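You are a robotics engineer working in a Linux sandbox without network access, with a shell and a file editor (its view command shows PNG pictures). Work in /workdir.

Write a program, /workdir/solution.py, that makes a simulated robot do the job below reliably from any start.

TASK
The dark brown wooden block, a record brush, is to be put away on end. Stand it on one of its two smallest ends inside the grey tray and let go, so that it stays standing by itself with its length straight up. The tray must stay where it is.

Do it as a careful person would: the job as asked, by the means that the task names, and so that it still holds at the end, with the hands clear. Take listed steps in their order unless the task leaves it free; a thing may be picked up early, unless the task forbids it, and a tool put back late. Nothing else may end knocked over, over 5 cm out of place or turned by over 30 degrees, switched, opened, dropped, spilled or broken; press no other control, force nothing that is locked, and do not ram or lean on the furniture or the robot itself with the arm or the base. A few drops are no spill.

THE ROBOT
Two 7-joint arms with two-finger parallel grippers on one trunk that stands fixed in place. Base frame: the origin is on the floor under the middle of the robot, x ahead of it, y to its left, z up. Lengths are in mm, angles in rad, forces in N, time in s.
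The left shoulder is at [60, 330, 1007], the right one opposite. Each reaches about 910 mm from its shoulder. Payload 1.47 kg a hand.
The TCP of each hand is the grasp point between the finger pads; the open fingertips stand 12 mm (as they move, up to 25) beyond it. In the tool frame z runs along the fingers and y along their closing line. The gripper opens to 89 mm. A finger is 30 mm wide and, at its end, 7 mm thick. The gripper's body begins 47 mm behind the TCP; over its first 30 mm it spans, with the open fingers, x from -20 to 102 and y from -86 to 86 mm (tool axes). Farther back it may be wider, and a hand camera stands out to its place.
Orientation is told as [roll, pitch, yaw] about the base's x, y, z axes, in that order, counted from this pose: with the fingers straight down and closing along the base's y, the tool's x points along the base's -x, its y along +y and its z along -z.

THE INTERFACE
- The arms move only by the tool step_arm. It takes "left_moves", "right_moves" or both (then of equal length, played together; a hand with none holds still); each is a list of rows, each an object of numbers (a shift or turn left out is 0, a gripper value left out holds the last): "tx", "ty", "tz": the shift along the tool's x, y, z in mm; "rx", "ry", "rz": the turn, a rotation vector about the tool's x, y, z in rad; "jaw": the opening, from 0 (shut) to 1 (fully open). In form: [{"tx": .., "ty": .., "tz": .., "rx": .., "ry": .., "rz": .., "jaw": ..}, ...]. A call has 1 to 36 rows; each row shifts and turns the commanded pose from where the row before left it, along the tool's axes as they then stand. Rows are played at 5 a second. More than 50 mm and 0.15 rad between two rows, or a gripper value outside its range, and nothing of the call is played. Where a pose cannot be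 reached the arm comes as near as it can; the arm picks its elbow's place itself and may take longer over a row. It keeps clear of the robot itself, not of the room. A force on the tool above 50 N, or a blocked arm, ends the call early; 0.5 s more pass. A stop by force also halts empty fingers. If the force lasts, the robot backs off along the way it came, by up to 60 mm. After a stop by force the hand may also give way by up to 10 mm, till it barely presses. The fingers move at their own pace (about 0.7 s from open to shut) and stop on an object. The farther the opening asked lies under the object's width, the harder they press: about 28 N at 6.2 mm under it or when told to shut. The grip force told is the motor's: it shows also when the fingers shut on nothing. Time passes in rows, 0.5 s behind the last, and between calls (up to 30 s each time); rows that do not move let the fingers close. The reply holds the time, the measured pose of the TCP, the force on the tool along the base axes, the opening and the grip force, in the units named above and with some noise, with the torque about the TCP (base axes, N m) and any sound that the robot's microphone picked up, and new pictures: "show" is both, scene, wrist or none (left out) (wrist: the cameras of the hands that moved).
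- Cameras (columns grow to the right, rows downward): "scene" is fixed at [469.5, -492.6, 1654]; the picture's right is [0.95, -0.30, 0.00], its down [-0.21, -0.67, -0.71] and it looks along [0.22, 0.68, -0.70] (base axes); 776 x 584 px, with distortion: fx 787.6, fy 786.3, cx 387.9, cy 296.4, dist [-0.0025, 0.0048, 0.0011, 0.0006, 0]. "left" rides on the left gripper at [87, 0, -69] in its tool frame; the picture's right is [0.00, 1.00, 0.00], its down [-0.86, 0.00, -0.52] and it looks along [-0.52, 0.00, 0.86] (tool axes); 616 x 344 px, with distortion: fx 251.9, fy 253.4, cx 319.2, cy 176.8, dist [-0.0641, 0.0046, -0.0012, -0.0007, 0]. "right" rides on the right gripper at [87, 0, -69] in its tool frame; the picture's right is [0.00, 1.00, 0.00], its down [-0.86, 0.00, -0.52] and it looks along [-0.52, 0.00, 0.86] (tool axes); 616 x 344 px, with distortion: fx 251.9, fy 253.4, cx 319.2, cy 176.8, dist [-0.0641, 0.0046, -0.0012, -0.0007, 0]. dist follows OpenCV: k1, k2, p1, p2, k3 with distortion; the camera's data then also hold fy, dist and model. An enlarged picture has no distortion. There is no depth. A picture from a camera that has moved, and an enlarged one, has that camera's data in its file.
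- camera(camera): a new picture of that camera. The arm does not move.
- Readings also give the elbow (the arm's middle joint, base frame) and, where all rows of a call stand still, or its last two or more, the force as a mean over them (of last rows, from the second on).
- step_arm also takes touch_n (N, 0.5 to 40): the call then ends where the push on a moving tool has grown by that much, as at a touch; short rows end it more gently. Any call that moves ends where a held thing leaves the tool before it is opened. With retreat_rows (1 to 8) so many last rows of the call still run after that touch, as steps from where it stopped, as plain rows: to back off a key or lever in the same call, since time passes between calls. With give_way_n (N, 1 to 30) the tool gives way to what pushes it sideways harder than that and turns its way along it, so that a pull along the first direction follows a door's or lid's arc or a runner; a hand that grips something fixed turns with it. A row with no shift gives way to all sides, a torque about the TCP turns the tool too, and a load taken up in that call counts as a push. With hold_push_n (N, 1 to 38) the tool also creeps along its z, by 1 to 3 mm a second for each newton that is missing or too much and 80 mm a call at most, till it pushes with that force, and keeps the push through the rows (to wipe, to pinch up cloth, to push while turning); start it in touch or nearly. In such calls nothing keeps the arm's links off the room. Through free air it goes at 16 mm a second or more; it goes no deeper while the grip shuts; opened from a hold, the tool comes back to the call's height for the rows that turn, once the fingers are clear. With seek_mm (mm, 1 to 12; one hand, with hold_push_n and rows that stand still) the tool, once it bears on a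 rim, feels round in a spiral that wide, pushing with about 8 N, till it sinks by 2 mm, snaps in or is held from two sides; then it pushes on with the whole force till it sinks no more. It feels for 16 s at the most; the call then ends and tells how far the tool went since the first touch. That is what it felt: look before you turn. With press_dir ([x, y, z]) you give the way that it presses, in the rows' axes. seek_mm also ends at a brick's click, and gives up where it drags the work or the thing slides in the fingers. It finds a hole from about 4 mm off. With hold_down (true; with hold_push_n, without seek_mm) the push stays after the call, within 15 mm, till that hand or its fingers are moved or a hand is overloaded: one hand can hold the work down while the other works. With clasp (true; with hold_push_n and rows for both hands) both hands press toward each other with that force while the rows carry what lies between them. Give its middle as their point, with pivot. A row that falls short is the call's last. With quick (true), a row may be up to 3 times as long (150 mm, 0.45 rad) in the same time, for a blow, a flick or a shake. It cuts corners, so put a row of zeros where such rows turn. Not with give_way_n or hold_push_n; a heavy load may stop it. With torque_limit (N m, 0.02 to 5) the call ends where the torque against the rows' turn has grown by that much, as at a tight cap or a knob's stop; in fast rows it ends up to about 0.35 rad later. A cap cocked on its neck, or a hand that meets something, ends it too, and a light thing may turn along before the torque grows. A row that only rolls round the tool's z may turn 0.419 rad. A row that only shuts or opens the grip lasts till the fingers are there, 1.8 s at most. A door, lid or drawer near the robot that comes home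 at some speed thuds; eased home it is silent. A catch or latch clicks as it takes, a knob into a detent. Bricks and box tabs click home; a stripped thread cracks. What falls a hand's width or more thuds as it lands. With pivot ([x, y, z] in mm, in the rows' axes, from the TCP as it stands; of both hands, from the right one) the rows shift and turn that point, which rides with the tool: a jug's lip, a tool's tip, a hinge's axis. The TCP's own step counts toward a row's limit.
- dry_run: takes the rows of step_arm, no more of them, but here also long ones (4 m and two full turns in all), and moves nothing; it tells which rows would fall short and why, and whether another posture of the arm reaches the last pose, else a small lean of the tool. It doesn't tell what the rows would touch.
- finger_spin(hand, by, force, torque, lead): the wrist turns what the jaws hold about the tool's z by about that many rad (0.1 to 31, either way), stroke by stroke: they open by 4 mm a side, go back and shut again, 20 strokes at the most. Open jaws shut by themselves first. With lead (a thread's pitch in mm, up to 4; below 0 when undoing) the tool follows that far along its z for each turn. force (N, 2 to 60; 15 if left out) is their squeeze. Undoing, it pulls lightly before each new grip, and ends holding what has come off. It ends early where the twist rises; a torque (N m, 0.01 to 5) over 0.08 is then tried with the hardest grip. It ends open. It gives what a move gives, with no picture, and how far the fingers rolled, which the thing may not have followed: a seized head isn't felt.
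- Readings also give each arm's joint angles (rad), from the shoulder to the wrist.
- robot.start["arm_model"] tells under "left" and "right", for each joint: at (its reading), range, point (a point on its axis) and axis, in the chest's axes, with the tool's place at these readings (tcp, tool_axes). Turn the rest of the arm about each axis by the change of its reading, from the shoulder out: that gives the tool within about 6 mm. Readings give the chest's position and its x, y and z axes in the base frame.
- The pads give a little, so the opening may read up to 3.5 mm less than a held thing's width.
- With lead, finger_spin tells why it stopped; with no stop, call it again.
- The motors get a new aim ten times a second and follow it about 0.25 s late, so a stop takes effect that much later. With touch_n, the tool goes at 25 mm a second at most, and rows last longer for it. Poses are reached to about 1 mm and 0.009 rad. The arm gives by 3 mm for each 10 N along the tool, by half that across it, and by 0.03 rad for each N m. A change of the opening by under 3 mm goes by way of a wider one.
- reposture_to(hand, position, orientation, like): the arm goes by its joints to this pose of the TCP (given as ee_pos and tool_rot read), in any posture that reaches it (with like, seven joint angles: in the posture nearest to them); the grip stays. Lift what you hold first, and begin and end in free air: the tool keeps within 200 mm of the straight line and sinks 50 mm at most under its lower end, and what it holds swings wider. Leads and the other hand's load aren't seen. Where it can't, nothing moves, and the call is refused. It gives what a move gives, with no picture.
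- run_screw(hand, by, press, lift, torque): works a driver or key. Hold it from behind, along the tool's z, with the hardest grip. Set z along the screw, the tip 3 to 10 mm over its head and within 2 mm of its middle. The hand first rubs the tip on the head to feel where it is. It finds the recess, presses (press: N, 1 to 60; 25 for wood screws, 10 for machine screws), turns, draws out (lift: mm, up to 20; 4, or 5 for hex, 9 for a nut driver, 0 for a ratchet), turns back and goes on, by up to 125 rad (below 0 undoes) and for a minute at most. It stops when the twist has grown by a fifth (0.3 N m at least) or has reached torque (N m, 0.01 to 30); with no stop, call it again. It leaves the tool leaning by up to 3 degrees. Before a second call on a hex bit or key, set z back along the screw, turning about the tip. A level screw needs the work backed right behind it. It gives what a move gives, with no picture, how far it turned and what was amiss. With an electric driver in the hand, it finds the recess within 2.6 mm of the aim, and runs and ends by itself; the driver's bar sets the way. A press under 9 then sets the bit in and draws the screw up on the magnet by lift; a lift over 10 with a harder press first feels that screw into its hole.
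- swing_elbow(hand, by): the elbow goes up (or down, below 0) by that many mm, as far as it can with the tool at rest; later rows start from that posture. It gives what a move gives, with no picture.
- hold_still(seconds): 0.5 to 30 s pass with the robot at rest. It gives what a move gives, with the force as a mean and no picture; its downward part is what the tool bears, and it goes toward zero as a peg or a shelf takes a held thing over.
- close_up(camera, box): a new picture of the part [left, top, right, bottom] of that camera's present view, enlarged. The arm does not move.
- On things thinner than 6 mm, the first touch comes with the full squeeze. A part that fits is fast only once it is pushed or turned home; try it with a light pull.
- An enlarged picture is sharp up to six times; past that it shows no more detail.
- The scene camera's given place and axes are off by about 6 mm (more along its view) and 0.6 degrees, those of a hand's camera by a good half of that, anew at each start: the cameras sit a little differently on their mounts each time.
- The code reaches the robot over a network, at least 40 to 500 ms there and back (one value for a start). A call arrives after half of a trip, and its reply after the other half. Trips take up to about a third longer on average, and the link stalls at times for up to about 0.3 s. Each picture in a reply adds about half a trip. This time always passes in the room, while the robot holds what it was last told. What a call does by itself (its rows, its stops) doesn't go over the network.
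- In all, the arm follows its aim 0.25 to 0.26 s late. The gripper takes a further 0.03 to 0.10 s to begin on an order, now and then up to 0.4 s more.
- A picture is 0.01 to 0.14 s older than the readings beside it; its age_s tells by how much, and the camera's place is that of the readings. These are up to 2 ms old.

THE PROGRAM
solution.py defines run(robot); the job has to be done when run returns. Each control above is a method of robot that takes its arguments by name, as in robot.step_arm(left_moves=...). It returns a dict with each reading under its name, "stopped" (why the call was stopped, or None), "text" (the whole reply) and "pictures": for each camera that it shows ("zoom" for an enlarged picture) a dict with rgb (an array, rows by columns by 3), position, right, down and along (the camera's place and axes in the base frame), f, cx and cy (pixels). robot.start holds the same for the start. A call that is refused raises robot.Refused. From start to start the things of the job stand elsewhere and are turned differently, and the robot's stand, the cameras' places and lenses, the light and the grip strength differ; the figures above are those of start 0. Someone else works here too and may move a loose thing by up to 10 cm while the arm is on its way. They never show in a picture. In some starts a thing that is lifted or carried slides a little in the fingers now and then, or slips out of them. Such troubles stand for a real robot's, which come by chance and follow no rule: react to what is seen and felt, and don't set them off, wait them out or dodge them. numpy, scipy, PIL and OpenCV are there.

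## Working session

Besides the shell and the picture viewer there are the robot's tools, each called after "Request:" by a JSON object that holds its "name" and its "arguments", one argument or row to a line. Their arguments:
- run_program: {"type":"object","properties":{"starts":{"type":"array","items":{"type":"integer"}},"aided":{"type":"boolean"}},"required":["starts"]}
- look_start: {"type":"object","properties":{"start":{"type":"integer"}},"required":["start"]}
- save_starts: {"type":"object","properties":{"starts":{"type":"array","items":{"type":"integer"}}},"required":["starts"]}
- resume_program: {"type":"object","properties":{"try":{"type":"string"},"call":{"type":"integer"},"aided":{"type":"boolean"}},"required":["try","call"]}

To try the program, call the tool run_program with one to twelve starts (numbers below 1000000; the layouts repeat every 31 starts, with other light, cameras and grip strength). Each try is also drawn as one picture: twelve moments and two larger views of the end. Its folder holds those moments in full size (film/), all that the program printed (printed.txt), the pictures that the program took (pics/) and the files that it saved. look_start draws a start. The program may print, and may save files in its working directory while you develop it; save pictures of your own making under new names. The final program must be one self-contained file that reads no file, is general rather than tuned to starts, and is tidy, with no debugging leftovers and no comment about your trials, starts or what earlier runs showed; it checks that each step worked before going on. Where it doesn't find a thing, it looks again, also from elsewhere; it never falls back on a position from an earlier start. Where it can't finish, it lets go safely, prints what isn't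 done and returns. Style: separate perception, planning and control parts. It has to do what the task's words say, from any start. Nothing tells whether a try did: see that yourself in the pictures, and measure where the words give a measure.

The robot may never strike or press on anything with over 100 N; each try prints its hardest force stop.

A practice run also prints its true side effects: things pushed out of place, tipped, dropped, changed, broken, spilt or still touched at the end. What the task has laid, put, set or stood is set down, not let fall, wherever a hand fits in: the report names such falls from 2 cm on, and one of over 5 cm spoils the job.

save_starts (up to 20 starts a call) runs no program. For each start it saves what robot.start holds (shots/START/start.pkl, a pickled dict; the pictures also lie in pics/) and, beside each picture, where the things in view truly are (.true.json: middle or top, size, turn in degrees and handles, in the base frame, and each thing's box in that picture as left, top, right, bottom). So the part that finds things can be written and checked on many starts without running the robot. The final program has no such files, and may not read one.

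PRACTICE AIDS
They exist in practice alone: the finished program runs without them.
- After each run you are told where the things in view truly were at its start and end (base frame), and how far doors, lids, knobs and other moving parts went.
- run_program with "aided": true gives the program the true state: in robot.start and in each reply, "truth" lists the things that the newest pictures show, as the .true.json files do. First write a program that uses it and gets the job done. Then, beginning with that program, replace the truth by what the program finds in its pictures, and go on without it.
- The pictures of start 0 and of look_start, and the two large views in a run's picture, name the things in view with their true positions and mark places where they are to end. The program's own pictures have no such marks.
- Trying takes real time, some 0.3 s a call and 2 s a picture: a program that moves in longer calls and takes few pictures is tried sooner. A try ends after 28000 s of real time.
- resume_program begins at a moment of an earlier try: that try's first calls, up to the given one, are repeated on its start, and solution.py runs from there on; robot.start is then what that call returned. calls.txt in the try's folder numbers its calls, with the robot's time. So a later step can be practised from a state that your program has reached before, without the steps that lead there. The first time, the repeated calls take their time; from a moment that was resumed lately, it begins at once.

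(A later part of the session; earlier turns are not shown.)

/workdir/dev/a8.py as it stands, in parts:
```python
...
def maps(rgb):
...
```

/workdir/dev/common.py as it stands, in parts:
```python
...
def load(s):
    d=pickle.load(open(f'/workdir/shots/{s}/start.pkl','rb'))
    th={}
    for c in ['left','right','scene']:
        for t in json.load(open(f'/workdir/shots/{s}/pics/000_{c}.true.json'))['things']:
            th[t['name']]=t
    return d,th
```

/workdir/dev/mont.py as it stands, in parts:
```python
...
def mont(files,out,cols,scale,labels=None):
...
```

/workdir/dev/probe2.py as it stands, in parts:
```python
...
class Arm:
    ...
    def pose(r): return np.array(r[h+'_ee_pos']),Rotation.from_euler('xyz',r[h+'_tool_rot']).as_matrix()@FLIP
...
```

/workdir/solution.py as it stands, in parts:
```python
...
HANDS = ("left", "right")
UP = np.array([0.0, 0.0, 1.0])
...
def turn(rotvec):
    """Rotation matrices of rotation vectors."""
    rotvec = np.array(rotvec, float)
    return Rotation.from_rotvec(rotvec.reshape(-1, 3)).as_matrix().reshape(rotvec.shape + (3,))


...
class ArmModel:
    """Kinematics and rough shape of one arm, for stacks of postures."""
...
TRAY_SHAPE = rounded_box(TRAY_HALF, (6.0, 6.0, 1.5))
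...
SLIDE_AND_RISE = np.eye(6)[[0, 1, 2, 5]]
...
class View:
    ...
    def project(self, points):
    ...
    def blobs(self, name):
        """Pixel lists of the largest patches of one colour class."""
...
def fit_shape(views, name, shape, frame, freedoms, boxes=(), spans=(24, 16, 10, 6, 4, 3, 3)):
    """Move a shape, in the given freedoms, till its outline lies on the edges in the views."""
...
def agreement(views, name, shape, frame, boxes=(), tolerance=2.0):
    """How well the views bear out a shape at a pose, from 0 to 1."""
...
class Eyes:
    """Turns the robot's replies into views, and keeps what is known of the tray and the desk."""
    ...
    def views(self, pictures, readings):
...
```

```bash
cd /workdir && cat src/2_perception.py
```

```text
# =============================================================================================
# Perception
# =============================================================================================

BRUSH_SHAPE = rounded_box(BRUSH_HALF, 5.0)
TRAY_SHAPE = rounded_box(TRAY_HALF, (6.0, 6.0, 1.5))
ON_END = turn([0.0, np.pi / 2, 0.0])
SLIDE = np.eye(6)[[0, 1, 5]]
SLIDE_AND_RISE = np.eye(6)[[0, 1, 2, 5]]
FREE = np.eye(6)


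def tray_walls(tray):
    """The tray's walls as boxes (pose, half size)."""
    walls = []
    for axis, side in product((0, 1), (-1, 1)):
        middle, half = np.zeros(3), TRAY_HALF.copy()
        middle[axis], half[axis] = side * (TRAY_HALF[axis] - TRAY_WALL / 2), TRAY_WALL / 2
        walls.append((shifted(tray, tray[:3, :3] @ middle), half))
    return walls


def colour_maps(rgb, wood):
    """How much each pixel looks like desk, brush, tray or finger, and the desk's own colour.

    Colours are log ratios taken relative to the desk's wood, which cancels the camera's cast and
    exposure. The given wood colour serves when too little of the desk is in the picture.
    """
    logs = np.log(cv2.GaussianBlur(rgb.astype(np.float32), (0, 0), 0.7) + 4)
    colour = np.dstack([logs[..., 0] - logs[..., 1], logs[..., 2] - logs[..., 1], logs.mean(2)])
    red, blue, light = np.moveaxis(colour, 2, 0)
    woody = (red > 0.19) & (red < 0.45) & (blue > -0.65) & (blue < -0.28)
    if wood is not None:
        woody &= np.abs(1.35 * (red - wood[0]) + blue - wood[1]) < 0.08
    if woody.mean() > 0.04:
        wood = np.median(colour[woody & (light >= np.median(light[woody]))], axis=0)
    red, blue, light = np.moveaxis(colour - ((0.3, -0.44, 4.4) if wood is None else wood), 2, 0)
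    ruddy, grey = 1.35 * red + blue, blue - red
    maps = {
        "desk": ramp(np.abs(ruddy + 0.04), 0.16, 0.1) * ramp(grey, 0.25, 0.15)
        * ramp(light, -1.2, -0.9),
        "brush": ramp(ruddy, 0.04, 0.12) * ramp(ruddy + 0.5 * light, 0.35, 0.25)
        * ramp(light, -0.1, -0.35) * ramp(red, -0.17, -0.1),
        "tray": ramp(grey, 0.3, 0.6) * ramp(np.abs(ruddy), 0.24, 0.14) * ramp(light, 0.7, 0.5),
        "finger": ramp(light, -0.2, -0.9),
    }
    return {name: value.astype(np.float32) for name, value in maps.items()}, wood


class View:
    """One picture: its camera, its colour maps, and the parts of the robot that may hide things."""

    def __init__(self, camera, picture, maps, boxes, spheres):
        self.camera, self.maps, self.boxes, self.spheres = camera, maps, boxes, spheres
        self.rgb = picture["rgb"].astype(np.float32)
        self.axes = np.array([picture["right"], picture["down"], picture["along"]], float)
        self.nominal = np.array(picture["position"], float)
        self.position = self.nominal
        self.focal = np.array([picture["f"], picture.get("fy", picture["f"])])
        self.centre = np.array([picture["cx"], picture["cy"]])
        self.dist = np.array(picture.get("dist", np.zeros(5)), float)

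    def correct(self, offset):
        """Move the camera from its given place by an offset along its own axes."""
        self.position = self.nominal + offset @ self.axes

    def plane(self, points):
        local = (points - self.position) @ self.axes.T
        return local[..., :2] / np.maximum(local[..., 2:], 1.0)

    def project(self, points):
        x, y = np.moveaxis(np.clip(self.plane(points), -1.8, 1.8), -1, 0)
        k1, k2, p1, p2, k3 = self.dist
        r2 = x * x + y * y
        gain = 1 + r2 * (k1 + r2 * (k2 + r2 * k3))
        bent = [x * gain + 2 * p1 * x * y + p2 * (r2 + 2 * x * x),
                y * gain + 2 * p2 * x * y + p1 * (r2 + 2 * y * y)]
        return np.stack(bent, axis=-1) * self.focal + self.centre

    def rays(self, pixels):
        flat = ((pixels - self.centre) / self.focal).reshape(-1, 1, 2)
        flat = cv2.undistortPoints(flat, np.eye(3), self.dist)[:, 0]
        return unit(np.c_[flat, np.ones(len(flat))] @ self.axes)

    def onto_level(self, pixels, height):
        rays = self.rays(pixels)
        return self.position + rays * (height - self.position[2]) / np.minimum(rays[:, 2:], -0.05)

    def mm_per_pixel(self, point):
        return max((point - self.position) @ self.axes[2], 30.0) / self.focal[0]

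    def frames(self, points):
        pixels = self.project(points)
        within = (pixels > 3) & (pixels < np.array(self.rgb.shape[1::-1]) - 4)
        return within.all(axis=-1) & ((points - self.position) @ self.axes[2] > 30)

    def sees(self, points, boxes=()):
        """Which points are in the picture and not behind the robot or the given boxes."""
        seen, sight = self.frames(points), points - self.position
        for frame, half in (*self.boxes, *boxes):
            origin, way = to_local(frame, self.position), sight @ frame[:3, :3] + 1e-9
            ends = np.stack([(-half - origin) / way, (half - origin) / way])
            enter, leave = ends.min(axis=0).max(axis=1), ends.max(axis=0).min(axis=1)
            seen &= ~((enter < leave) & (enter > 0) & (enter < 1))
        middles, radii = self.spheres
        share = np.clip(sight @ (middles - self.position).T / (sight ** 2).sum(1)[:, None], 0, 1)
        passing = self.position + share[..., None] * sight[:, None] - middles
        return seen & (np.linalg.norm(passing, axis=2) > radii).all(axis=1)

    def blobs(self, name):
        """Pixel lists of the largest patches of one colour class."""
        mask = cv2.morphologyEx((self.maps[name] > 0.5).astype(np.uint8), cv2.MORPH_OPEN,
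                                np.ones((3, 3), np.uint8))
        count, labels, stats, _ = cv2.connectedComponentsWithStats(mask)
        largest = sorted(range(1, count), key=lambda i: -stats[i, cv2.CC_STAT_AREA])[:8]
        return [np.argwhere(labels == i)[:, ::-1].astype(float) for i in largest
                if stats[i, cv2.CC_STAT_AREA] >= 60]


def sample(image, pixels):
    pixels = pixels.reshape(len(pixels), -1, 2).astype(np.float32)
    return cv2.remap(image, pixels, None, cv2.INTER_LINEAR, borderMode=cv2.BORDER_REPLICATE)


def outline(view, shape, frame, count=90):
    """Points of a convex shape on its outline in a view, and the outward normals in the picture."""
    flat = view.plane(to_world(frame, shape)).astype(np.float32)
    ring = cv2.convexHull(flat, returnPoints=False).ravel()
    ring = np.r_[ring, ring[0]]
    run = np.r_[0, np.cumsum(np.linalg.norm(np.diff(flat[ring], axis=0), axis=1))]
    stations = (np.arange(count) + 0.5) / count * run[-1]
    edge = np.clip(np.searchsorted(run, stations) - 1, 0, len(ring) - 2)
    a, b = shape[ring[edge]], shape[ring[edge + 1]]
    points = a + (b - a) * ((stations - run[edge]) / np.maximum(np.diff(run)[edge], 1e-9))[:, None]
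    tangent = view.project(to_world(frame, points + 0.01 * (b - a)))
    tangent = unit(tangent - view.project(to_world(frame, points)))
    return points, np.c_[tangent[:, 1], -tangent[:, 0]]


def find_edges(view, name, pixels, normals, span):
    """How far along each normal a colour class ends, in pixels, and whether it clearly does."""
    width = 4
    reach = int(np.ceil(span)) + width
    offsets = np.arange(-reach, reach + 1.0)
    values = sample(view.maps[name], pixels[:, None] + offsets[:, None] * normals[:, None])
    means = np.lib.stride_tricks.sliding_window_view(values, width, axis=1).mean(axis=2)
    drop = means[:, :-width - 1] - means[:, width + 1:]
    offsets = offsets[width:-width]
    best = (drop - 0.25 * (offsets / max(span, 1.0)) ** 2).argmax(axis=1)
    rough, clear = offsets[best], drop[np.arange(len(best)), best] > 0.4
    near = rough[:, None] + np.arange(-3, 3.01, 0.5)
    colours = sample(view.rgb, pixels[:, None] + near[..., None] * normals[:, None])
    contrast = unit(colours[:, -3:].mean(axis=1) - colours[:, :3].mean(axis=1))
    slope = np.maximum((np.diff(colours, axis=1) * contrast[:, None]).sum(axis=2), 1e-6)
    slope = np.maximum(slope - 0.4 * slope.max(axis=1, keepdims=True), 0)
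    return (slope * (near[:, 1:] - 0.25)).sum(axis=1) / slope.sum(axis=1), clear


def moved_by(frame, motion):
    """A pose after a shift and a turn about its middle; the turn is given as mm at 50 mm."""
    return pose(turn(motion[3:] / 50.0) @ frame[:3, :3], frame[:3, 3] + motion[:3])


def robust_step(slopes, errors, weights, scale):
    """The least-squares step that heeds errors far beyond the scale less and less."""
    step = np.zeros(slopes.shape[1])
    for _ in range(4):
        heeded = slopes.T * weights / (1 + ((errors - slopes @ step) / scale) ** 2)
        damping = 0.003 * weights.sum() * np.eye(len(step))
        step = np.linalg.solve(heeded @ slopes + damping, heeded @ errors)
    return step


def edge_errors(view, name, points, normals, frame, freedoms, span):
    """Errors in mm between outline points and the picture's edges, and how motions change them."""
    scale = view.mm_per_pixel(frame[:3, 3])
    pixels = view.project(to_world(frame, points))
    offsets, clear = find_edges(view, name, pixels, normals, max(span / scale, 2.0))
    slopes = [((view.project(to_world(moved_by(frame, motion), points)) - pixels) * normals).sum(1)
              for motion in freedoms]
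    return scale * np.array(slopes).T[clear], scale * offsets[clear]


def fit_shape(views, name, shape, frame, freedoms, boxes=(), spans=(24, 16, 10, 6, 4, 3, 3)):
    """Move a shape, in the given freedoms, till its outline lies on the edges in the views."""
    for span in spans:
        slopes, errors, weights = [], [], []
        for view in views:
            points, normals = outline(view, shape, frame)
            seen = view.sees(to_world(frame, points), boxes)
            if seen.sum() >= 8:
                slope, error = edge_errors(view, name, points[seen], normals[seen], frame,
                                           freedoms, span)
                distance = np.linalg.norm(frame[:3, 3] - view.position)
                slopes.append(slope)
                errors.append(error)
                weights.append(np.full(len(error), (200.0 / (distance + 50.0)) ** 2))
        if sum(map(len, errors)) < 8:
            break
        step = robust_step(*map(np.concatenate, (slopes, errors, weights)), span / 3)
        frame = moved_by(frame, step @ freedoms)
    return frame


def agreement(views, name, shape, frame, boxes=(), tolerance=2.0):
    """How well the views bear out a shape at a pose, from 0 to 1."""
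    borne, shown = 0.0, 0.0
    for view in views:
        points, normals = outline(view, shape, frame)
        seen = view.sees(to_world(frame, points), boxes)
        inner = to_world(frame, np.concatenate([points * 0.75, points * 0.4]))
        scale = view.mm_per_pixel(frame[:3, 3])
        nearer = inner + unit(view.position - inner) * BRUSH_HALF[1]
        inner = inner[view.sees(nearer, boxes)]
        if seen.sum() < 8 or not len(inner):
            continue
        allowed = max(tolerance + 0.003 * np.linalg.norm(frame[:3, 3] - view.position), scale)
        pixels = view.project(to_world(frame, points[seen]))
        offsets, clear = find_edges(view, name, pixels, normals[seen], 2 * allowed / scale)
        filled = sample(view.maps[name], view.project(inner)).mean()
        borne += filled * (clear * ramp(np.abs(offsets) * scale, 1.5 * allowed, allowed / 2)).sum()
        shown += seen.sum()
    return borne / (shown + 10.0)


def finger_offset(views_and_hands):
    """How far a hand camera sits from its given place, judged by where it shows the fingertips."""
    offset = np.zeros(3)
    for span in (6, 4, 3, 2, 2):
        slopes, errors = [], []
        for view, tool, opening in views_and_hands:
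            view.correct(offset)
            for middle, half in hand_boxes(opening)[:2]:
                frame = tool @ pose(np.eye(3), middle)
                points, normals = outline(view, CORNERS * half, frame)
                at_tip = points[:, 2] > half[2] - 16
                inward = points[:, 1] * np.sign(middle[1]) < 0
                bare = at_tip | (inward & (points[:, 2] > 4 - half[2]))
                slope, error = edge_errors(view, "finger", points[bare], normals[bare], frame,
                                           np.c_[-view.axes, np.zeros((3, 3))], span)
                slopes.append(slope)
                errors.append(error)
        slopes, errors = np.concatenate(slopes), np.concatenate(errors)
        if len(errors) < 30:
            return np.zeros(3)
        offset = offset + robust_step(slopes, errors, np.ones(len(errors)), span / 3)
    return offset


def level_guess(view, pixels, height):
    """The middle and the yaw of a patch, taken to lie level at a height."""
    points = view.onto_level(pixels[::max(1, len(pixels) // 600)], height)
    (x, y), (length, width), degrees = cv2.minAreaRect(points[:, :2].astype(np.float32))
    return np.array([x, y, height]), np.radians(degrees + 90 * (length < width))


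def find_tray(views):
    """The tray's pose, or None. Its height follows from its size in the pictures."""
    best, best_score = None, 0.4
    for view in views:
        for pixels in view.blobs("tray"):
            ray = view.rays(pixels.mean(axis=0))[0]
            solid_angle = len(pixels) / view.focal.prod() * (ray @ view.axes[2]) ** 3
            length, width, height = 2 * TRAY_HALF
            facing = length * width * abs(ray[2]) + 1.2 * length * height * np.hypot(*ray[:2])
            middle = view.position + ray * np.sqrt(facing / solid_angle)
            if ray[2] > -0.2 or not 500 < middle[2] < 1100 or np.hypot(*middle[:2]) > 1100:
                continue
            middle, yaw = level_guess(view, pixels, middle[2])
            for quarter in (0, np.pi / 2):
                tray = fit_shape([view], "tray", TRAY_SHAPE, pose(turn(UP * (yaw + quarter)), middle),
                                 SLIDE_AND_RISE)
                if agreement([view], "tray", TRAY_SHAPE, tray) < 0.5:
                    continue
                own = [fit_shape([v], "tray", TRAY_SHAPE, tray, SLIDE) for v in views]
                score = np.mean([agreement([v], "tray", TRAY_SHAPE, frame)
                                 for v, frame in zip(views, own) if v.sees(frame[None, :3, 3])[0]]
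                                or [0.0])
                if score > best_score:
                    best, best_score = tray, score
    return None if best is None else fit_shape(views, "tray", TRAY_SHAPE, best, SLIDE_AND_RISE)
```

```bash
cd /workdir && cat src/3_perception.py; cat dev/common.py dev/t3.py dev/mont.py dev/build.sh
```

```text
def in_tray(tray, points, margin=0.0):
    return box_distance(to_local(tray, points)[..., :2], TRAY_HALF[:2]) < -margin


def ground(tray, points):
    """The height of what bears things under the points: the tray's floor or the desk."""
    return tray[2, 3] - TRAY_HALF[2] + TRAY_FLOOR * in_tray(tray, points)


def resting_guesses(view, pixels, tray):
    """Poses, lying and standing, in which a brush at rest could show as this patch."""
    guesses = []
    for attitude, height, turns in ((np.eye(3), BRUSH_HALF[2], 1), (ON_END, BRUSH_HALF[0], 3)):
        middle, _ = level_guess(view, pixels, tray[2, 3] - TRAY_HALF[2] + height)
        middle, yaw = level_guess(view, pixels, ground(tray, middle) + height)
        guesses += [pose(turn(UP * (yaw + k * np.pi / 6)) @ attitude, middle) for k in range(turns)]
    return guesses


def find_brush(views, tray, expected=None):
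    """The pose of the brush at rest (lying, standing or leaning on the tray), or None."""
    walls = tray_walls(tray)

    def tried(guess, freedoms):
        brush = fit_shape(views, "brush", BRUSH_SHAPE, guess, freedoms, walls)
        return agreement(views, "brush", BRUSH_SHAPE, brush, walls), brush

    def settled(brush):
        lowest = to_world(brush, CORNERS * BRUSH_HALF)[:, 2].min()
        return shifted(brush, UP * (ground(tray, brush[:3, 3]) - lowest))

    fits = [(0.0, None)]
    if expected is not None and np.abs(expected[2, :3]).max() > 0.999:
        fits.append(tried(settled(expected), SLIDE))
        if fits[-1][0] > 0.7:
            return fits[-1][1]
    leaning = [] if expected is None else [expected]
    for view in views:
        for pixels in view.blobs("brush"):
            guesses = resting_guesses(view, pixels, tray)
            middle = guesses[0][:3, 3]
            area = len(pixels) * view.mm_per_pixel(middle) ** 2
            if 400 < area < 14000 and np.linalg.norm(middle - tray[:3, 3]) < 700:
                fits += [tried(guess, SLIDE) for guess in guesses]
                if in_tray(tray, middle, margin=-60.0):
                    leaning += [shifted(guesses[0] @ pose(turn([0, tilt, 0]), np.zeros(3)), 18 * UP)
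                                for tilt in (-0.35, 0.0, 0.35)]
    score, brush = max(fits, key=lambda fit: fit[0])
    if score < 0.75 and len(views) > 1:
        for free_score, free in (tried(guess, FREE) for guess in leaning):
            if free_score - 0.12 > score and in_tray(tray, free[:3, 3], margin=-60.0):
                score, brush = free_score - 0.12, free
    return brush if score > 0.35 else None


def find_held_brush(views, tray, tool, expected):
    """The pose in the tool frame of the brush between the shut fingers, or None.

    The pads leave it free only to slide and to turn in their own plane.
    """
    across, closing, along = tool[:3, :3].T
    freedoms = np.array([[*across, 0, 0, 0], [*along, 0, 0, 0], [0, 0, 0, *closing]])
    walls, best, best_score = tray_walls(tray), None, 0.35
    for swing, slide in product((0.0, -0.35, 0.35, -0.7, 0.7), (0.0, 20.0)):
        guess = tool @ pose(turn([0, swing, 0]), np.zeros(3)) @ expected
        brush = fit_shape(views, "brush", BRUSH_SHAPE, shifted(guess, slide * guess[:3, 0]),
                          freedoms, walls, spans=(16, 10, 6, 4, 3, 3, 2, 2))
        score = agreement(views, "brush", BRUSH_SHAPE, brush, walls)
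        if score > best_score:
            best, best_score = np.linalg.inv(tool) @ brush, score + 0.03
        if best_score > 0.75:
            break
    return best


class DeskMap:
    """Where the desk is bare and where other things stand on it, carved out of the pictures."""

    CELL, CELLS, LEVELS = 8.0, 150, 13

    def __init__(self, tray):
        self.corner = tray[:3, 3] - [self.CELL * self.CELLS / 2] * np.array([1, 1, 0])
        self.corner[2] -= TRAY_HALF[2]
        cells = np.indices((self.CELLS, self.CELLS, self.LEVELS))
        self.voxels = self.corner + self.CELL * np.moveaxis(cells, 0, -1)
        self.empty = np.zeros(self.voxels.shape[:3], bool)
        self.votes = np.zeros((2, self.CELLS, self.CELLS))
        self.bare = np.zeros((self.CELLS, self.CELLS), bool)
        self.room = None

    def add(self, views, tray, brush):
        """Take in views; the tray and the brush are known by their shapes and left out."""
        floor = self.voxels[:, :, 0]
        for view in views:
            known = np.zeros(view.rgb.shape[:2], np.uint8)
            for frame, half in ((tray, TRAY_HALF), (brush, BRUSH_HALF)):
                if frame is not None:
                    corners = view.project(to_world(frame, CORNERS * (half + 7))).astype(np.int32)
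                    cv2.fillConvexPoly(known, cv2.convexHull(corners), 1)
            desk = cv2.medianBlur((view.maps["desk"] > 0.5).astype(np.uint8), 5)
            open_to_view = cv2.erode(desk | known, np.ones((3, 3), np.uint8))
            pixels = view.project(self.voxels)
            self.empty |= view.frames(self.voxels) & (
                sample(open_to_view, pixels).reshape(self.empty.shape) > 0)
            seen = view.sees(floor.reshape(-1, 3)).reshape(self.bare.shape)
            seen &= sample(known, pixels[:, :, 0]) == 0
            wooden = sample(desk, pixels[:, :, 0]) > 0
            self.votes += [seen & wooden, seen & ~wooden]
        self._update()

    def _update(self):
        wooden, other = self.votes
        labels, _ = ndimage.label(ndimage.binary_opening((wooden >= 2) & (wooden >= 3 * other),
                                                         iterations=2))
        largest = labels == np.bincount(labels.ravel(), weights=labels.ravel() > 0).argmax()
        self.bare = largest & (labels > 0)
        top = np.zeros(self.bare.shape, np.uint8)
        if self.bare.any():
            cv2.fillConvexPoly(top, cv2.convexHull(np.argwhere(self.bare)[:, ::-1].astype(np.int32)), 1)
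        covered = ndimage.binary_opening(~self.empty[:, :, 0] & (top > 0), np.ones((2, 2)))
        covered &= ndimage.binary_dilation(ndimage.binary_opening(covered, np.ones((3, 3))))
        solid = np.maximum.accumulate(~self.empty[:, :, ::-1], axis=2)[:, :, ::-1]
        solid = np.pad(solid & covered[..., None], ((0, 0), (0, 0), (0, 16)))
        solid[0, 0, 0] = True
        self.room = self.CELL * (ndimage.distance_transform_edt(~solid) - 0.5)

    def _index(self, points):
        return np.moveaxis((points - self.corner) / self.CELL, -1, 0)

    def distance(self, points):
        return ndimage.map_coordinates(self.room, self._index(points), order=1, mode="nearest")

    def is_bare(self, points):
        return ndimage.map_coordinates(self.bare, self._index(points)[:2], order=0)


class Eyes:
    """Turns the robot's replies into views, and keeps what is known of the tray and the desk."""

    def __init__(self, arms):
        self.arms = arms
        self.wood = {}
        self.offsets = {camera: np.zeros(3) for camera in ("scene", *HANDS)}
        self.finger_views = {hand: [] for hand in HANDS}
        self.tray = None
        self.desk = None

    def views(self, pictures, readings):
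        boxes, spheres = [], []
        for hand in HANDS:
            tool = tool_pose(readings, hand)
            boxes += [(tool @ pose(np.eye(3), middle), half + 1.0)
                      for middle, half in hand_boxes(readings[f"{hand}_grip_width"])]
            middles, radii = self.arms[hand].spheres(np.array([readings[f"{hand}_joint angles"]]))
            spheres.append((middles[0], radii + 4.0))
        spheres = tuple(map(np.concatenate, zip(*spheres)))
        views = []
        for camera, picture in pictures.items():
            maps, self.wood[camera] = colour_maps(picture["rgb"], self.wood.get(camera))
            view = View(camera, picture, maps, boxes, spheres)
            if camera in HANDS:
                self._calibrate_hand_camera(view, readings)
            view.correct(self.offsets[camera])
            views.append(view)
        return views

    def _calibrate_hand_camera(self, view, readings):
        hand, earlier = view.camera, self.finger_views[view.camera]
        opening = readings[f"{hand}_grip_width"]
        if len(earlier) < 3 and opening > JAW_SPAN - 2:
            earlier.append((view, tool_pose(readings, hand), opening))
            self.offsets[hand] = finger_offset(earlier)

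    def locate_tray(self, views):
        """Find the tray anew; it also tells the desk's height and how the scene camera sits."""
        tray = find_tray(views)
        if tray is not None:
            self.tray = tray
            self._align_scene_camera(views)
            self.desk = self.desk or DeskMap(tray)
        return tray is not None

    def track_tray(self, views):
        """Refine the tray's pose from a hand camera's view, or search for it if it is gone."""
        close = [view for view in views if view.camera in HANDS]
        shown = sum(view.sees(to_world(self.tray, outline(view, TRAY_SHAPE, self.tray)[0])).mean()
                    for view in close)
        if shown > 0.35:
            tray = fit_shape(close, "tray", TRAY_SHAPE, self.tray,
                             SLIDE_AND_RISE if shown > 0.7 else SLIDE, spans=(10, 6, 4, 3, 3, 2))
            if agreement(close, "tray", TRAY_SHAPE, tray) > 0.45:
                self.tray = tray
                self._align_scene_camera(views)
            else:
                self.locate_tray(views)

    def _align_scene_camera(self, views):
        for view in views:
            if view.camera == "scene":
                seen = view.sees(to_world(self.tray, outline(view, TRAY_SHAPE, self.tray)[0]))
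                tray = fit_shape([view], "tray", TRAY_SHAPE, self.tray, SLIDE)
                if seen.mean() > 0.6 and agreement([view], "tray", TRAY_SHAPE, tray) > 0.5:
                    self.offsets["scene"] += view.axes @ (self.tray[:3, 3] - tray[:3, 3])
                    view.correct(self.offsets["scene"])


import json,pickle,os,numpy as np
def load(s):
    d=pickle.load(open(f'/workdir/shots/{s}/start.pkl','rb'))
    th={}
    for c in ['left','right','scene']:
        for t in json.load(open(f'/workdir/shots/{s}/pics/000_{c}.true.json'))['things']:
            th[t['name']]=t
    return d,th
import sys,time;sys.path.insert(0,'/workdir')
from solution import *
from common import load
from mont import mont
np.set_printoptions(precision=1,suppress=True,linewidth=200)
def yawerr(T,y): return round(float((np.degrees(np.arctan2(T[1,0],T[0,0]))-y+90)%180-90),1)
def start(s):
    d,th=load(s);eyes=Eyes({h:ArmModel(d,h) for h in HANDS});V=eyes.views(d['pictures'],d)
    if not eyes.locate_tray(V): return d,th,eyes,V,None
    B=find_brush(V,eyes.tray);eyes.desk.add(V,eyes.tray,B)
    return d,th,eyes,V,B
def deskpic(eyes):
    m=eyes.desk;h=(m.room<0).sum(2);im=np.zeros((150,150,3),'u1');im[m.bare]=(0,90,0);im[h>0]=cv2.applyColorMap((h*19).astype('u1'),cv2.COLORMAP_JET)[h>0]
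    for T,hf in((eyes.tray,TRAY_HALF),):
        i=m._index(to_world(T,box_points(hf,4))).round().astype(int);im[i[0],i[1]]=255
    return im[::-1,::-1].copy()
if __name__=='__main__':
  ims=[];ET=[];EB=[]
  R=range(int(sys.argv[1]),int(sys.argv[2]))
  for s in R:
    t0=time.time();d,th,eyes,V,B=start(s);t=th['recycling tray'];b=th['record brush']
    if eyes.tray is None: print(s,'NO TRAY');continue
    T=eyes.tray;ET.append(np.r_[T[:3,3]-t['centre'],yawerr(T,t['yaw'])]);ims.append(deskpic(eyes))
    if B is None: print(s,'NO BRUSH');continue
    EB.append(np.r_[B[:3,3]-b['centre'],yawerr(B,b['yaw'])]);sc=agreement(V,'brush',BRUSH_SHAPE,B,tray_walls(T))
    if np.abs(ET[-1]).max()>7 or np.abs(EB[-1]).max()>8 or sc<.55: print(s,ET[-1],EB[-1],round(sc,2),round(B[2,0],2),round(time.time()-t0,1))
  print(np.mean(ET,0),np.std(ET,0),np.mean(EB,0),np.std(EB,0),time.time()-t0)
  mont(ims[:32],'m4.png',8,1.5,list(R))
import cv2,sys,numpy as np
def mont(files,out,cols,scale,labels=None):
    ims=[]
    for i,f in enumerate(files):
        im=cv2.imread(f) if isinstance(f,str) else f
        im=cv2.resize(im,None,fx=scale,fy=scale,interpolation=cv2.INTER_AREA if scale<1 else cv2.INTER_CUBIC)
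        if labels is not None: cv2.putText(im,str(labels[i]),(5,20),0,0.7,(0,255,255),2)
        ims.append(im)
    h=max(i.shape[0] for i in ims); w=max(i.shape[1] for i in ims)
    rows=(len(ims)+cols-1)//cols
    M=np.zeros((rows*h,cols*w,3),np.uint8)
    for i,im in enumerate(ims):
        M[(i//cols)*h:(i//cols)*h+im.shape[0],(i%cols)*w:(i%cols)*w+im.shape[1]]=im
    cv2.imwrite(out,M)
if __name__=='__main__':
    for k in range(3):
        r=range(k*12,k*12+12)
        mont([f'shots/{s}/pics/000_scene.png' for s in r],f'dev/m{k}.png',4,0.62,list(r))
#!/bin/bash
cd /workdir; cat src/[0-9]_*.py > solution.py
```

View /workdir/dev/m0.png

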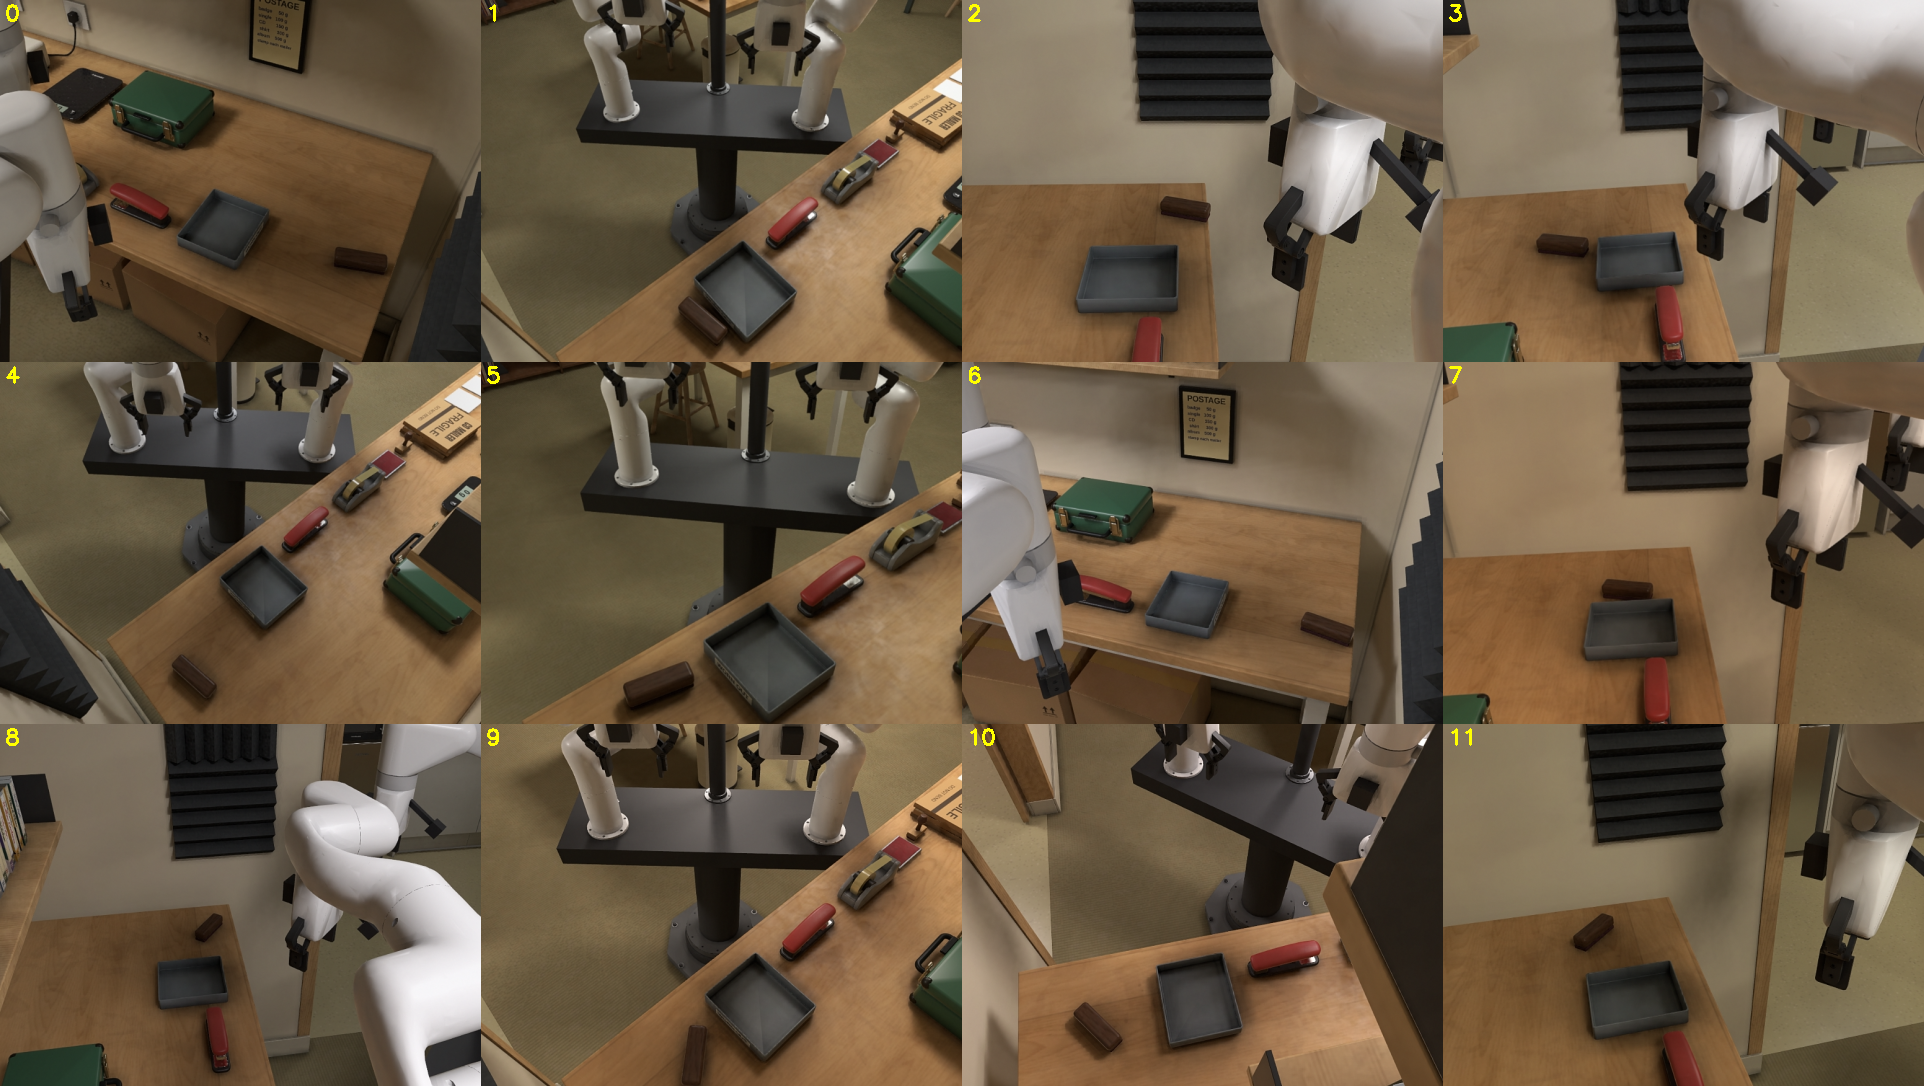

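View /workdir/dev/m4.png

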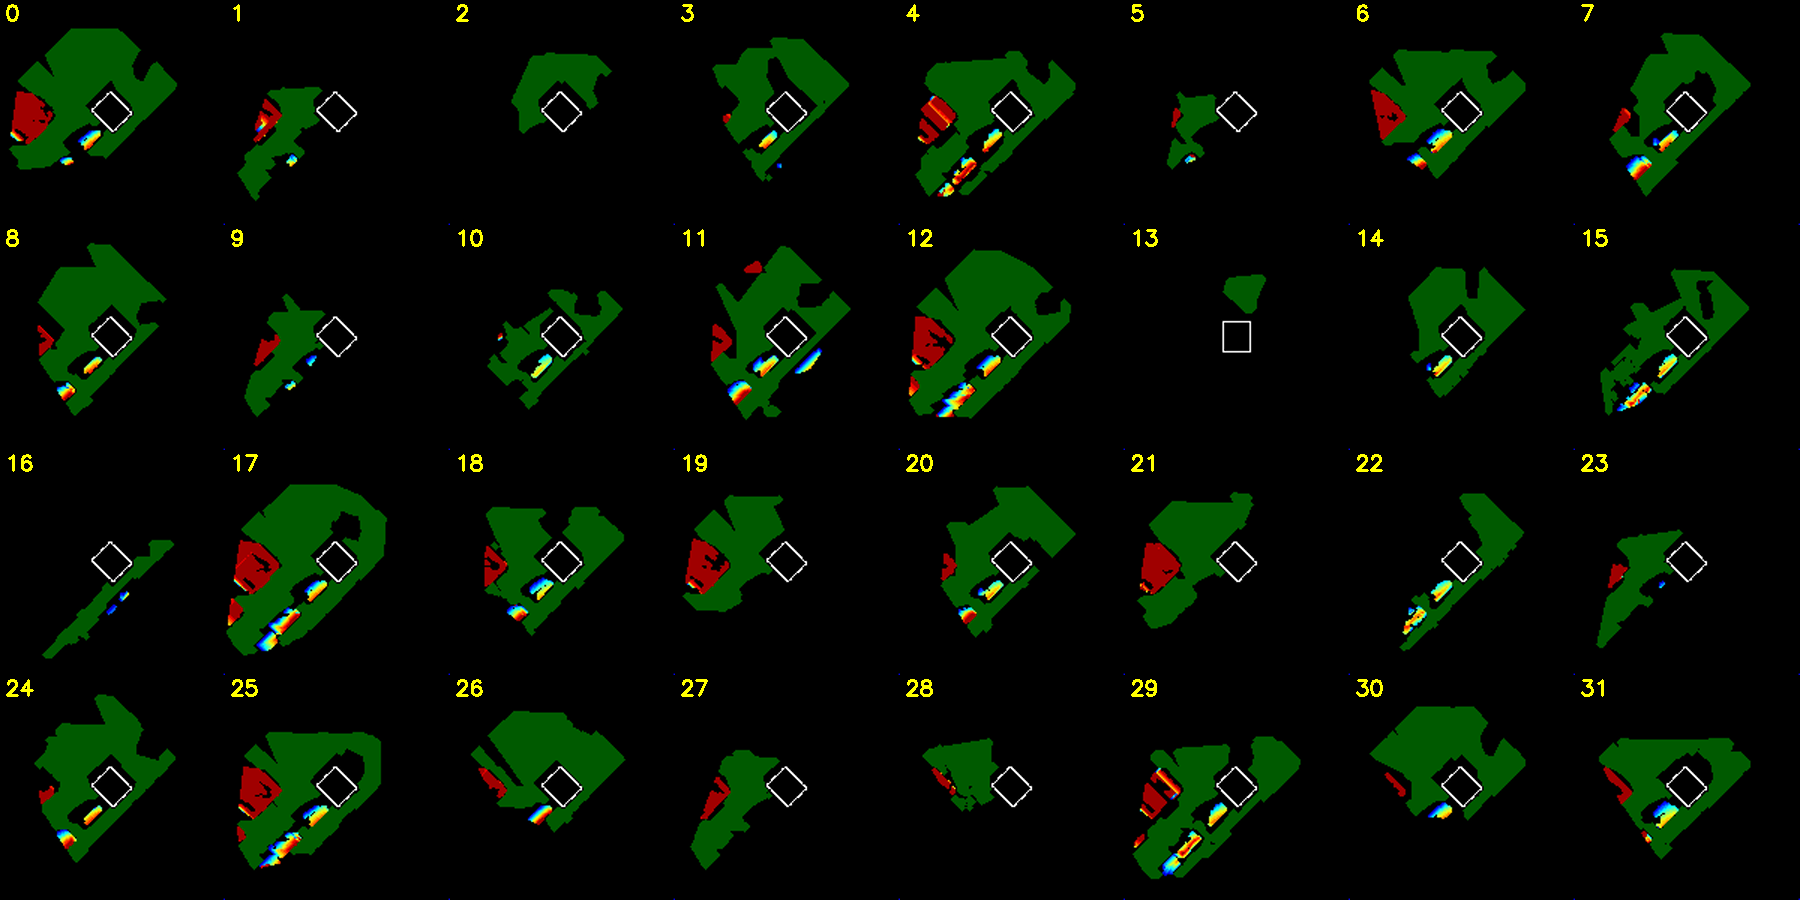

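```bash
cd /workdir && cat tab.py; python3 - <<'E'
import sys;sys.path.insert(0,'dev')
from common import load
import numpy as np
for s in range(31):
    d,th=load(s)
    b=th['record brush'];t=th['recycling tray']
    print(s,np.round(b['centre']),round(b['yaw']),np.round(t['centre']),round(t['yaw']),np.round(d['left_ee_pos']),np.round(d['right_ee_pos']))
print(th)
E
```

```text
import json,pickle,sys,glob,os
import numpy as np
for s in sorted(int(x) for x in os.listdir('shots')):
    d=pickle.load(open(f'shots/{s}/start.pkl','rb'))
    th={}
    vis={}
    for c in ['left','right','scene']:
        for t in json.load(open(f'shots/{s}/pics/000_{c}.true.json'))['things']:
            th[t['name']]=t; vis.setdefault(t['name'],[]).append(c[0])
    b=th.get('record brush'); tr=[v for k,v in th.items() if 'tray' in k]
    print(s,'B',b and (b['centre'],b['size'],b['yaw'],b['tilt'],b['foot_top_z'],''.join(vis['record brush'])),'T',[(t['name'][:5],t['centre'],t['size'],t['yaw'],''.join(vis[t['name']])) for t in tr])
    print('      ',d['left_ee_pos'],d['right_ee_pos'],d['chest position'],d['pictures']['scene']['position'],[k for k in th if 'tray' not in k and k!='record brush'])
0 [886. -11. 866.] 150 [651. 155. 865.] 45 [ 336.  202. 1173.] [ 383.  -81. 1111.]
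1 [829.  42. 866.] 53 [757. 120. 865.] 45 [ 356.  162. 1124.] [ 375. -112. 1180.]
2 [ 805. -131.  866.] -154 [721.  85. 865.] 45 [ 373.  120. 1128.] [ 368. -135. 1128.]
3 [809. 212. 866.] 27 [651. 155. 865.] 45 [ 348.  305. 1126.] [ 384.  -77. 1129.]
4 [870.  18. 866.] -126 [651. 155. 865.] 45 [ 326.  217. 1132.] [ 382.  -84. 1095.]
5 [794. -73. 866.] 122 [721.  85. 865.] 45 [ 351.  174. 1110.] [ 346. -184. 1110.]
6 [898. -84. 866.] 123 [686. 120. 865.] 45 [ 350.  176. 1133.] [ 361. -151. 1126.]
7 [821.   1. 866.] -151 [721.  85. 865.] 45 [ 362.  149. 1138.] [ 366. -141. 1176.]
8 [792. -78. 866.] -82 [686. 120. 865.] 45 [ 353.  170. 1156.] [ 364. -144. 1198.]
9 [790.   6. 866.] -3 [686. 120. 865.] 45 [ 361.  152. 1139.] [ 373. -119. 1163.]
10 [870.  27. 866.] 81 [721. 155. 865.] 45 [ 382.  261. 1118.] [ 384.  -78. 1095.]
11 [879.  -1. 866.] 92 [686. 120. 865.] 45 [ 346.  184. 1142.] [ 381.  -90. 1191.]
12 [846. -76. 866.] 104 [686. 120. 865.] 45 [ 359.  157. 1191.] [ 374. -116. 1126.]
13 [ 684. -296.  866.] -13 [670.   0. 865.] 0 [ 506.   82. 1122.] [ 288. -660. 1156.]
14 [806.   1. 866.] -156 [651. 155. 865.] 45 [ 482.  309. 1116.] [ 376. -109. 1117.]
15 [927. 103. 866.] -177 [651. 156. 865.] 45 [ 346.  185. 1137.] [ 378. -102. 1108.]
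16 [849.  17. 866.] -170 [686. 120. 865.] 45 [ 359.  158. 1156.] [ 374. -116. 1133.]
17 [817. -15. 866.] -85 [757. 120. 865.] 45 [ 357.  161. 1101.] [ 364. -146. 1092.]
18 [847.  61. 866.] -105 [686. 120. 865.] 45 [ 330.  211. 1178.] [ 373. -119. 1120.]
19 [923. 112. 866.] 115 [721.  85. 865.] 45 [ 343.  189. 1135.] [ 378. -104. 1105.]
20 [937. 129. 866.] -155 [721. 155. 865.] 45 [ 346.  183. 1163.] [ 372. -122. 1147.]
21 [721.   5. 866.] 39 [686. 120. 865.] 45 [ 340.  193. 1188.] [ 380.  -96. 1151.]
22 [861.  44. 866.] 155 [651. 155. 865.] 45 [ 380.  264. 1093.] [ 368. -135. 1119.]
23 [819. 143. 866.] -138 [686. 191. 865.] 45 [ 334.  205. 1156.] [ 491.  -69. 1120.]
24 [815. -76. 866.] -120 [686. 120. 865.] 45 [ 358.  158. 1178.] [ 373. -121. 1092.]
25 [875. -72. 866.] -102 [686. 120. 865.] 45 [ 370.  128. 1122.] [ 355. -166. 1198.]
26 [788.  36. 866.] -116 [686. 120. 865.] 45 [ 338.  198. 1121.] [ 381.  -90. 1094.]
27 [882. 140. 866.] -119 [545. 262. 865.] 45 [ 364.  286. 1099.] [ 386.  -67. 1117.]
28 [793. -17. 866.] 6 [686. 120. 865.] 45 [ 359.  156. 1152.] [ 368. -133. 1169.]
29 [885. 186. 866.] -16 [686. 120. 865.] 45 [ 313.  236. 1168.] [ 387.  -62. 1136.]
30 [884.  63. 866.] -107 [721.  85. 865.] 45 [ 360.  154. 1161.] [ 370. -129. 1114.]
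{'record brush': {'name': 'record brush', 'centre': [884.0, 63.0, 866.0], 'size': [104.0, 34.0, 32.0], 'yaw': -107.0, 'tilt': 0, 'foot_top_z': [850.0, 882.0], 'box': [345, 497, 428, 553]}, 'recycling tray': {'name': 'recycling tray', 'centre': [721.0, 85.0, 865.0], 'size': [160.0, 140.0, 30.0], 'yaw': 45.0, 'tilt': 0, 'foot_top_z': [850.0, 880.0], 'box': [336, 340, 484, 484]}, 'stapler arm': {'name': 'stapler arm', 'centre': [560.0, 190.0, 891.0], 'handles': [[530.0, 219.0, 906.0]], 'moves': 'turns', 'axis': [-0.71, -0.71, 0.0], 'pivot': [600.0, 149.0, 874.0], 'now': -0.0, 'shut_open': [0.0, 9.0], 'box': [444, 276, 519, 342]}, 'tape dispenser': {'name': 'tape dispenser', 'centre': [410.0, 339.0, 886.0], 'size': [150.0, 58.0, 72.0], 'yaw': -45.0, 'tilt': 0, 'foot_top_z': [850.0, 922.0], 'box': [524, 205, 612, 287]}, 'stapler': {'name': 'stapler', 'centre': [559.0, 191.0, 866.0], 'size': [150.0, 38.0, 32.0], 'yaw': -45.0, 'tilt': 0, 'foot_top_z': [850.0, 882.0], 'box': [441, 296, 517, 354]}, 'ink pad': {'name': 'ink pad', 'centre': [297.0, 438.0, 856.0], 'size': [100.0, 70.0, 12.0], 'yaw': -45.0, 'tilt': 0, 'foot_top_z': [850.0, 862.0], 'box': [588, 184, 645, 234]}}
```

```bash
cd /workdir && cat dev/probe2.py | head -60; cat > dev/t4.py <<'E'
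import sys;sys.path.insert(0,'/workdir')
from solution import *
from common import load
from mont import mont
s=int(sys.argv[1])
d,th=load(s);eyes=Eyes({h:ArmModel(d,h) for h in HANDS});V=eyes.views(d['pictures'],d)
t=th['recycling tray'];T=pose(turn(UP*np.radians(t['yaw'])),t['centre'])
ims=[]
for v in V:
    c=v.project(T[None,:3,3])[0].astype(int);x0,y0=max(c[0]-130,0),max(c[1]-100,0)
    f=fit_shape([v],'tray',TRAY_SHAPE,T,SLIDE_AND_RISE)
    print(v.camera,agreement([v],'tray',TRAY_SHAPE,f),f[:3,3]-T[:3,3],[len(b) for b in v.blobs('tray')],eyes.wood[v.camera])
    im=v.rgb.astype('u1')[...,::-1].copy();m=(np.dstack([v.maps['tray'],v.maps['desk'],v.maps['brush']])*255).astype('u1')
    ims+=[im[y0:y0+200,x0:x0+260].copy(),m[y0:y0+200,x0:x0+260].copy()]
mont(ims,'m5.png',2,2)
E
cd dev && python3 t4.py 14
```

```text
import numpy as np, pickle
from scipy.spatial.transform import Rotation
FLIP=np.diag([-1.,1,-1])
class Arm:
    def __init__(s,start,hand):
        m=start['arm_model'][hand]; C=np.array(start['chest axes']).T; o=np.array(start['chest position'])
        s.at=np.array(m['at']); s.lo,s.hi=np.array(m['range']).T
        s.P=np.array(m['point'])@C.T+o; s.A=np.array(m['axis'])@C.T; s.A/=np.linalg.norm(s.A,axis=1,keepdims=True)
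        s.tcp=C@m['tcp']+o; s.R0=Rotation.from_matrix(C@np.array(m['tool_axes']).T).as_matrix()
    def fk(s,q):
        R=np.eye(3);t=np.zeros(3);P=[];A=[]
        for i in range(7):
            P.append(R@s.P[i]+t);A.append(R@s.A[i])
            Q=Rotation.from_rotvec(s.A[i]*(q[i]-s.at[i])).as_matrix()
            t=t+R@(s.P[i]-Q@s.P[i]);R=R@Q
        return R@s.tcp+t,R@s.R0,np.array(P),np.array(A)
    def ik(s,p,R,q):
        q=np.array(q,float)
        for _ in range(200):
            x,Q,P,A=s.fk(q)
            e=np.r_[p-x,200*Rotation.from_matrix(R@Q.T).as_rotvec()]
            if np.linalg.norm(e)<0.05: break
            J=np.r_[np.cross(A,x-P).T,200*A.T]
            d=J.T@np.linalg.solve(J@J.T+25*np.eye(6),e)
            q=np.clip(q+d*min(1,0.2/np.abs(d).max()),s.lo,s.hi)
        return q,np.linalg.norm(e)
def tool(az,th):
    z=np.array([np.cos(az)*np.sin(th),np.sin(az)*np.sin(th),-np.cos(th)]);x=np.array([np.cos(az)*np.cos(th),np.sin(az)*np.cos(th),np.sin(th)])
    return np.c_[x,np.cross(z,x),z]
def rows(p0,R0,p1,R1,step=30,rs=0.1):
    rv=Rotation.from_matrix(R0.T@R1).as_rotvec();n=int(max(1,np.ceil(np.linalg.norm(p1-p0)/step),np.ceil(np.linalg.norm(rv)/rs)))
    out=[]
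    for i in range(n):
        R=R0@Rotation.from_rotvec(rv*i/n).as_matrix()
        out.append(dict(zip(['tx','ty','tz','rx','ry','rz'],map(float,np.r_[R.T@(p1-p0)/n,rv/n]))))
    return out
def run(robot):
    log=[];h='left';arm=Arm(robot.start,h)
    def pose(r): return np.array(r[h+'_ee_pos']),Rotation.from_euler('xyz',r[h+'_tool_rot']).as_matrix()@FLIP
    def keep(tag,r,tp=None,tR=None):
        log.append((tag,r))
        if h+'_ee_pos' in r:
            p,R=pose(r);x,Q,P,A=arm.fk(np.array(r[h+'_joint angles']))
            print(tag,r['clock'],r['stopped'],p,'err',None if tp is None else ((p-tp).round(1),Rotation.from_matrix(R@tR.T).as_rotvec().round(3)),'fk',(x-p).round(1),'W',P[4].round(),r[h+'_joint angles'],r[h+'_force'],[ (k,v) for k,v in r.items() if not k.startswith(('left_','right_','chest','left j')) and k not in('truth','pictures','text','clock','stopped')])
        return r
    for az,th,p in ((-0.45,55,[830,-80,960]),(0.2,52,[800,-80,960]),):
        p=np.array(p,float);R=tool(az,np.radians(th))
        q,e=arm.ik(p,R,[0.45,0.8,0,2.5,0,0.6,0]);print('ik',q.round(3),e)
        r=keep('rep',robot.reposture_to(hand=h,position=p.tolist(),orientation=Rotation.from_matrix(R@FLIP).as_euler('xyz').tolist(),like=q.tolist()),p,R)
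        r=keep('still',robot.step_arm(left_moves=[{},{}],show='both'),p,R)
        p1=p+[18,-8,-60]
        r=keep('down',robot.step_arm(left_moves=rows(p,R,p1,R,15)+[{},{}],show='both'),p1,R)
        p2=p1+[0,0,-40]
        r=keep('touch',robot.step_arm(left_moves=rows(p1,R,p2,R,3),touch_n=4,show='both'),p2,R); print(r['text'][:300])
        keep('zoom',robot.close_up(camera='scene',box=[100,100,600,480]))
        keep('cam',robot.camera(camera='right'))
        r=keep('still',robot.step_arm(left_moves=[{},{},{}]),p2,R)
        pc,Rc=pose(r)
        r=keep('up',robot.step_arm(left_moves=rows(pc,Rc,p,R,20)),p,R)
    pickle.dump(log,open('log.pkl','wb'))
scene 0.8588139692699464 [-47.41496146   0.9468116  -51.2995335 ] [39150, 13333, 4225, 3524, 2916, 2415, 1113, 575] [ 0.2379582  -0.35727596  4.685181  ]
right 0.8243284858147865 [ 3.52724337 -1.14241006 -2.44710919] [6405, 3693, 3097, 2699, 1350, 496, 349, 154] [ 0.2706287 -0.4265921  4.685744 ]
left 0.8746981448311576 [ 2.77728336 -0.89187395 -4.66919666] [11269, 4085, 2348, 1552, 1044, 819, 793, 338] [ 0.27709293 -0.42555237  4.777561  ]
```

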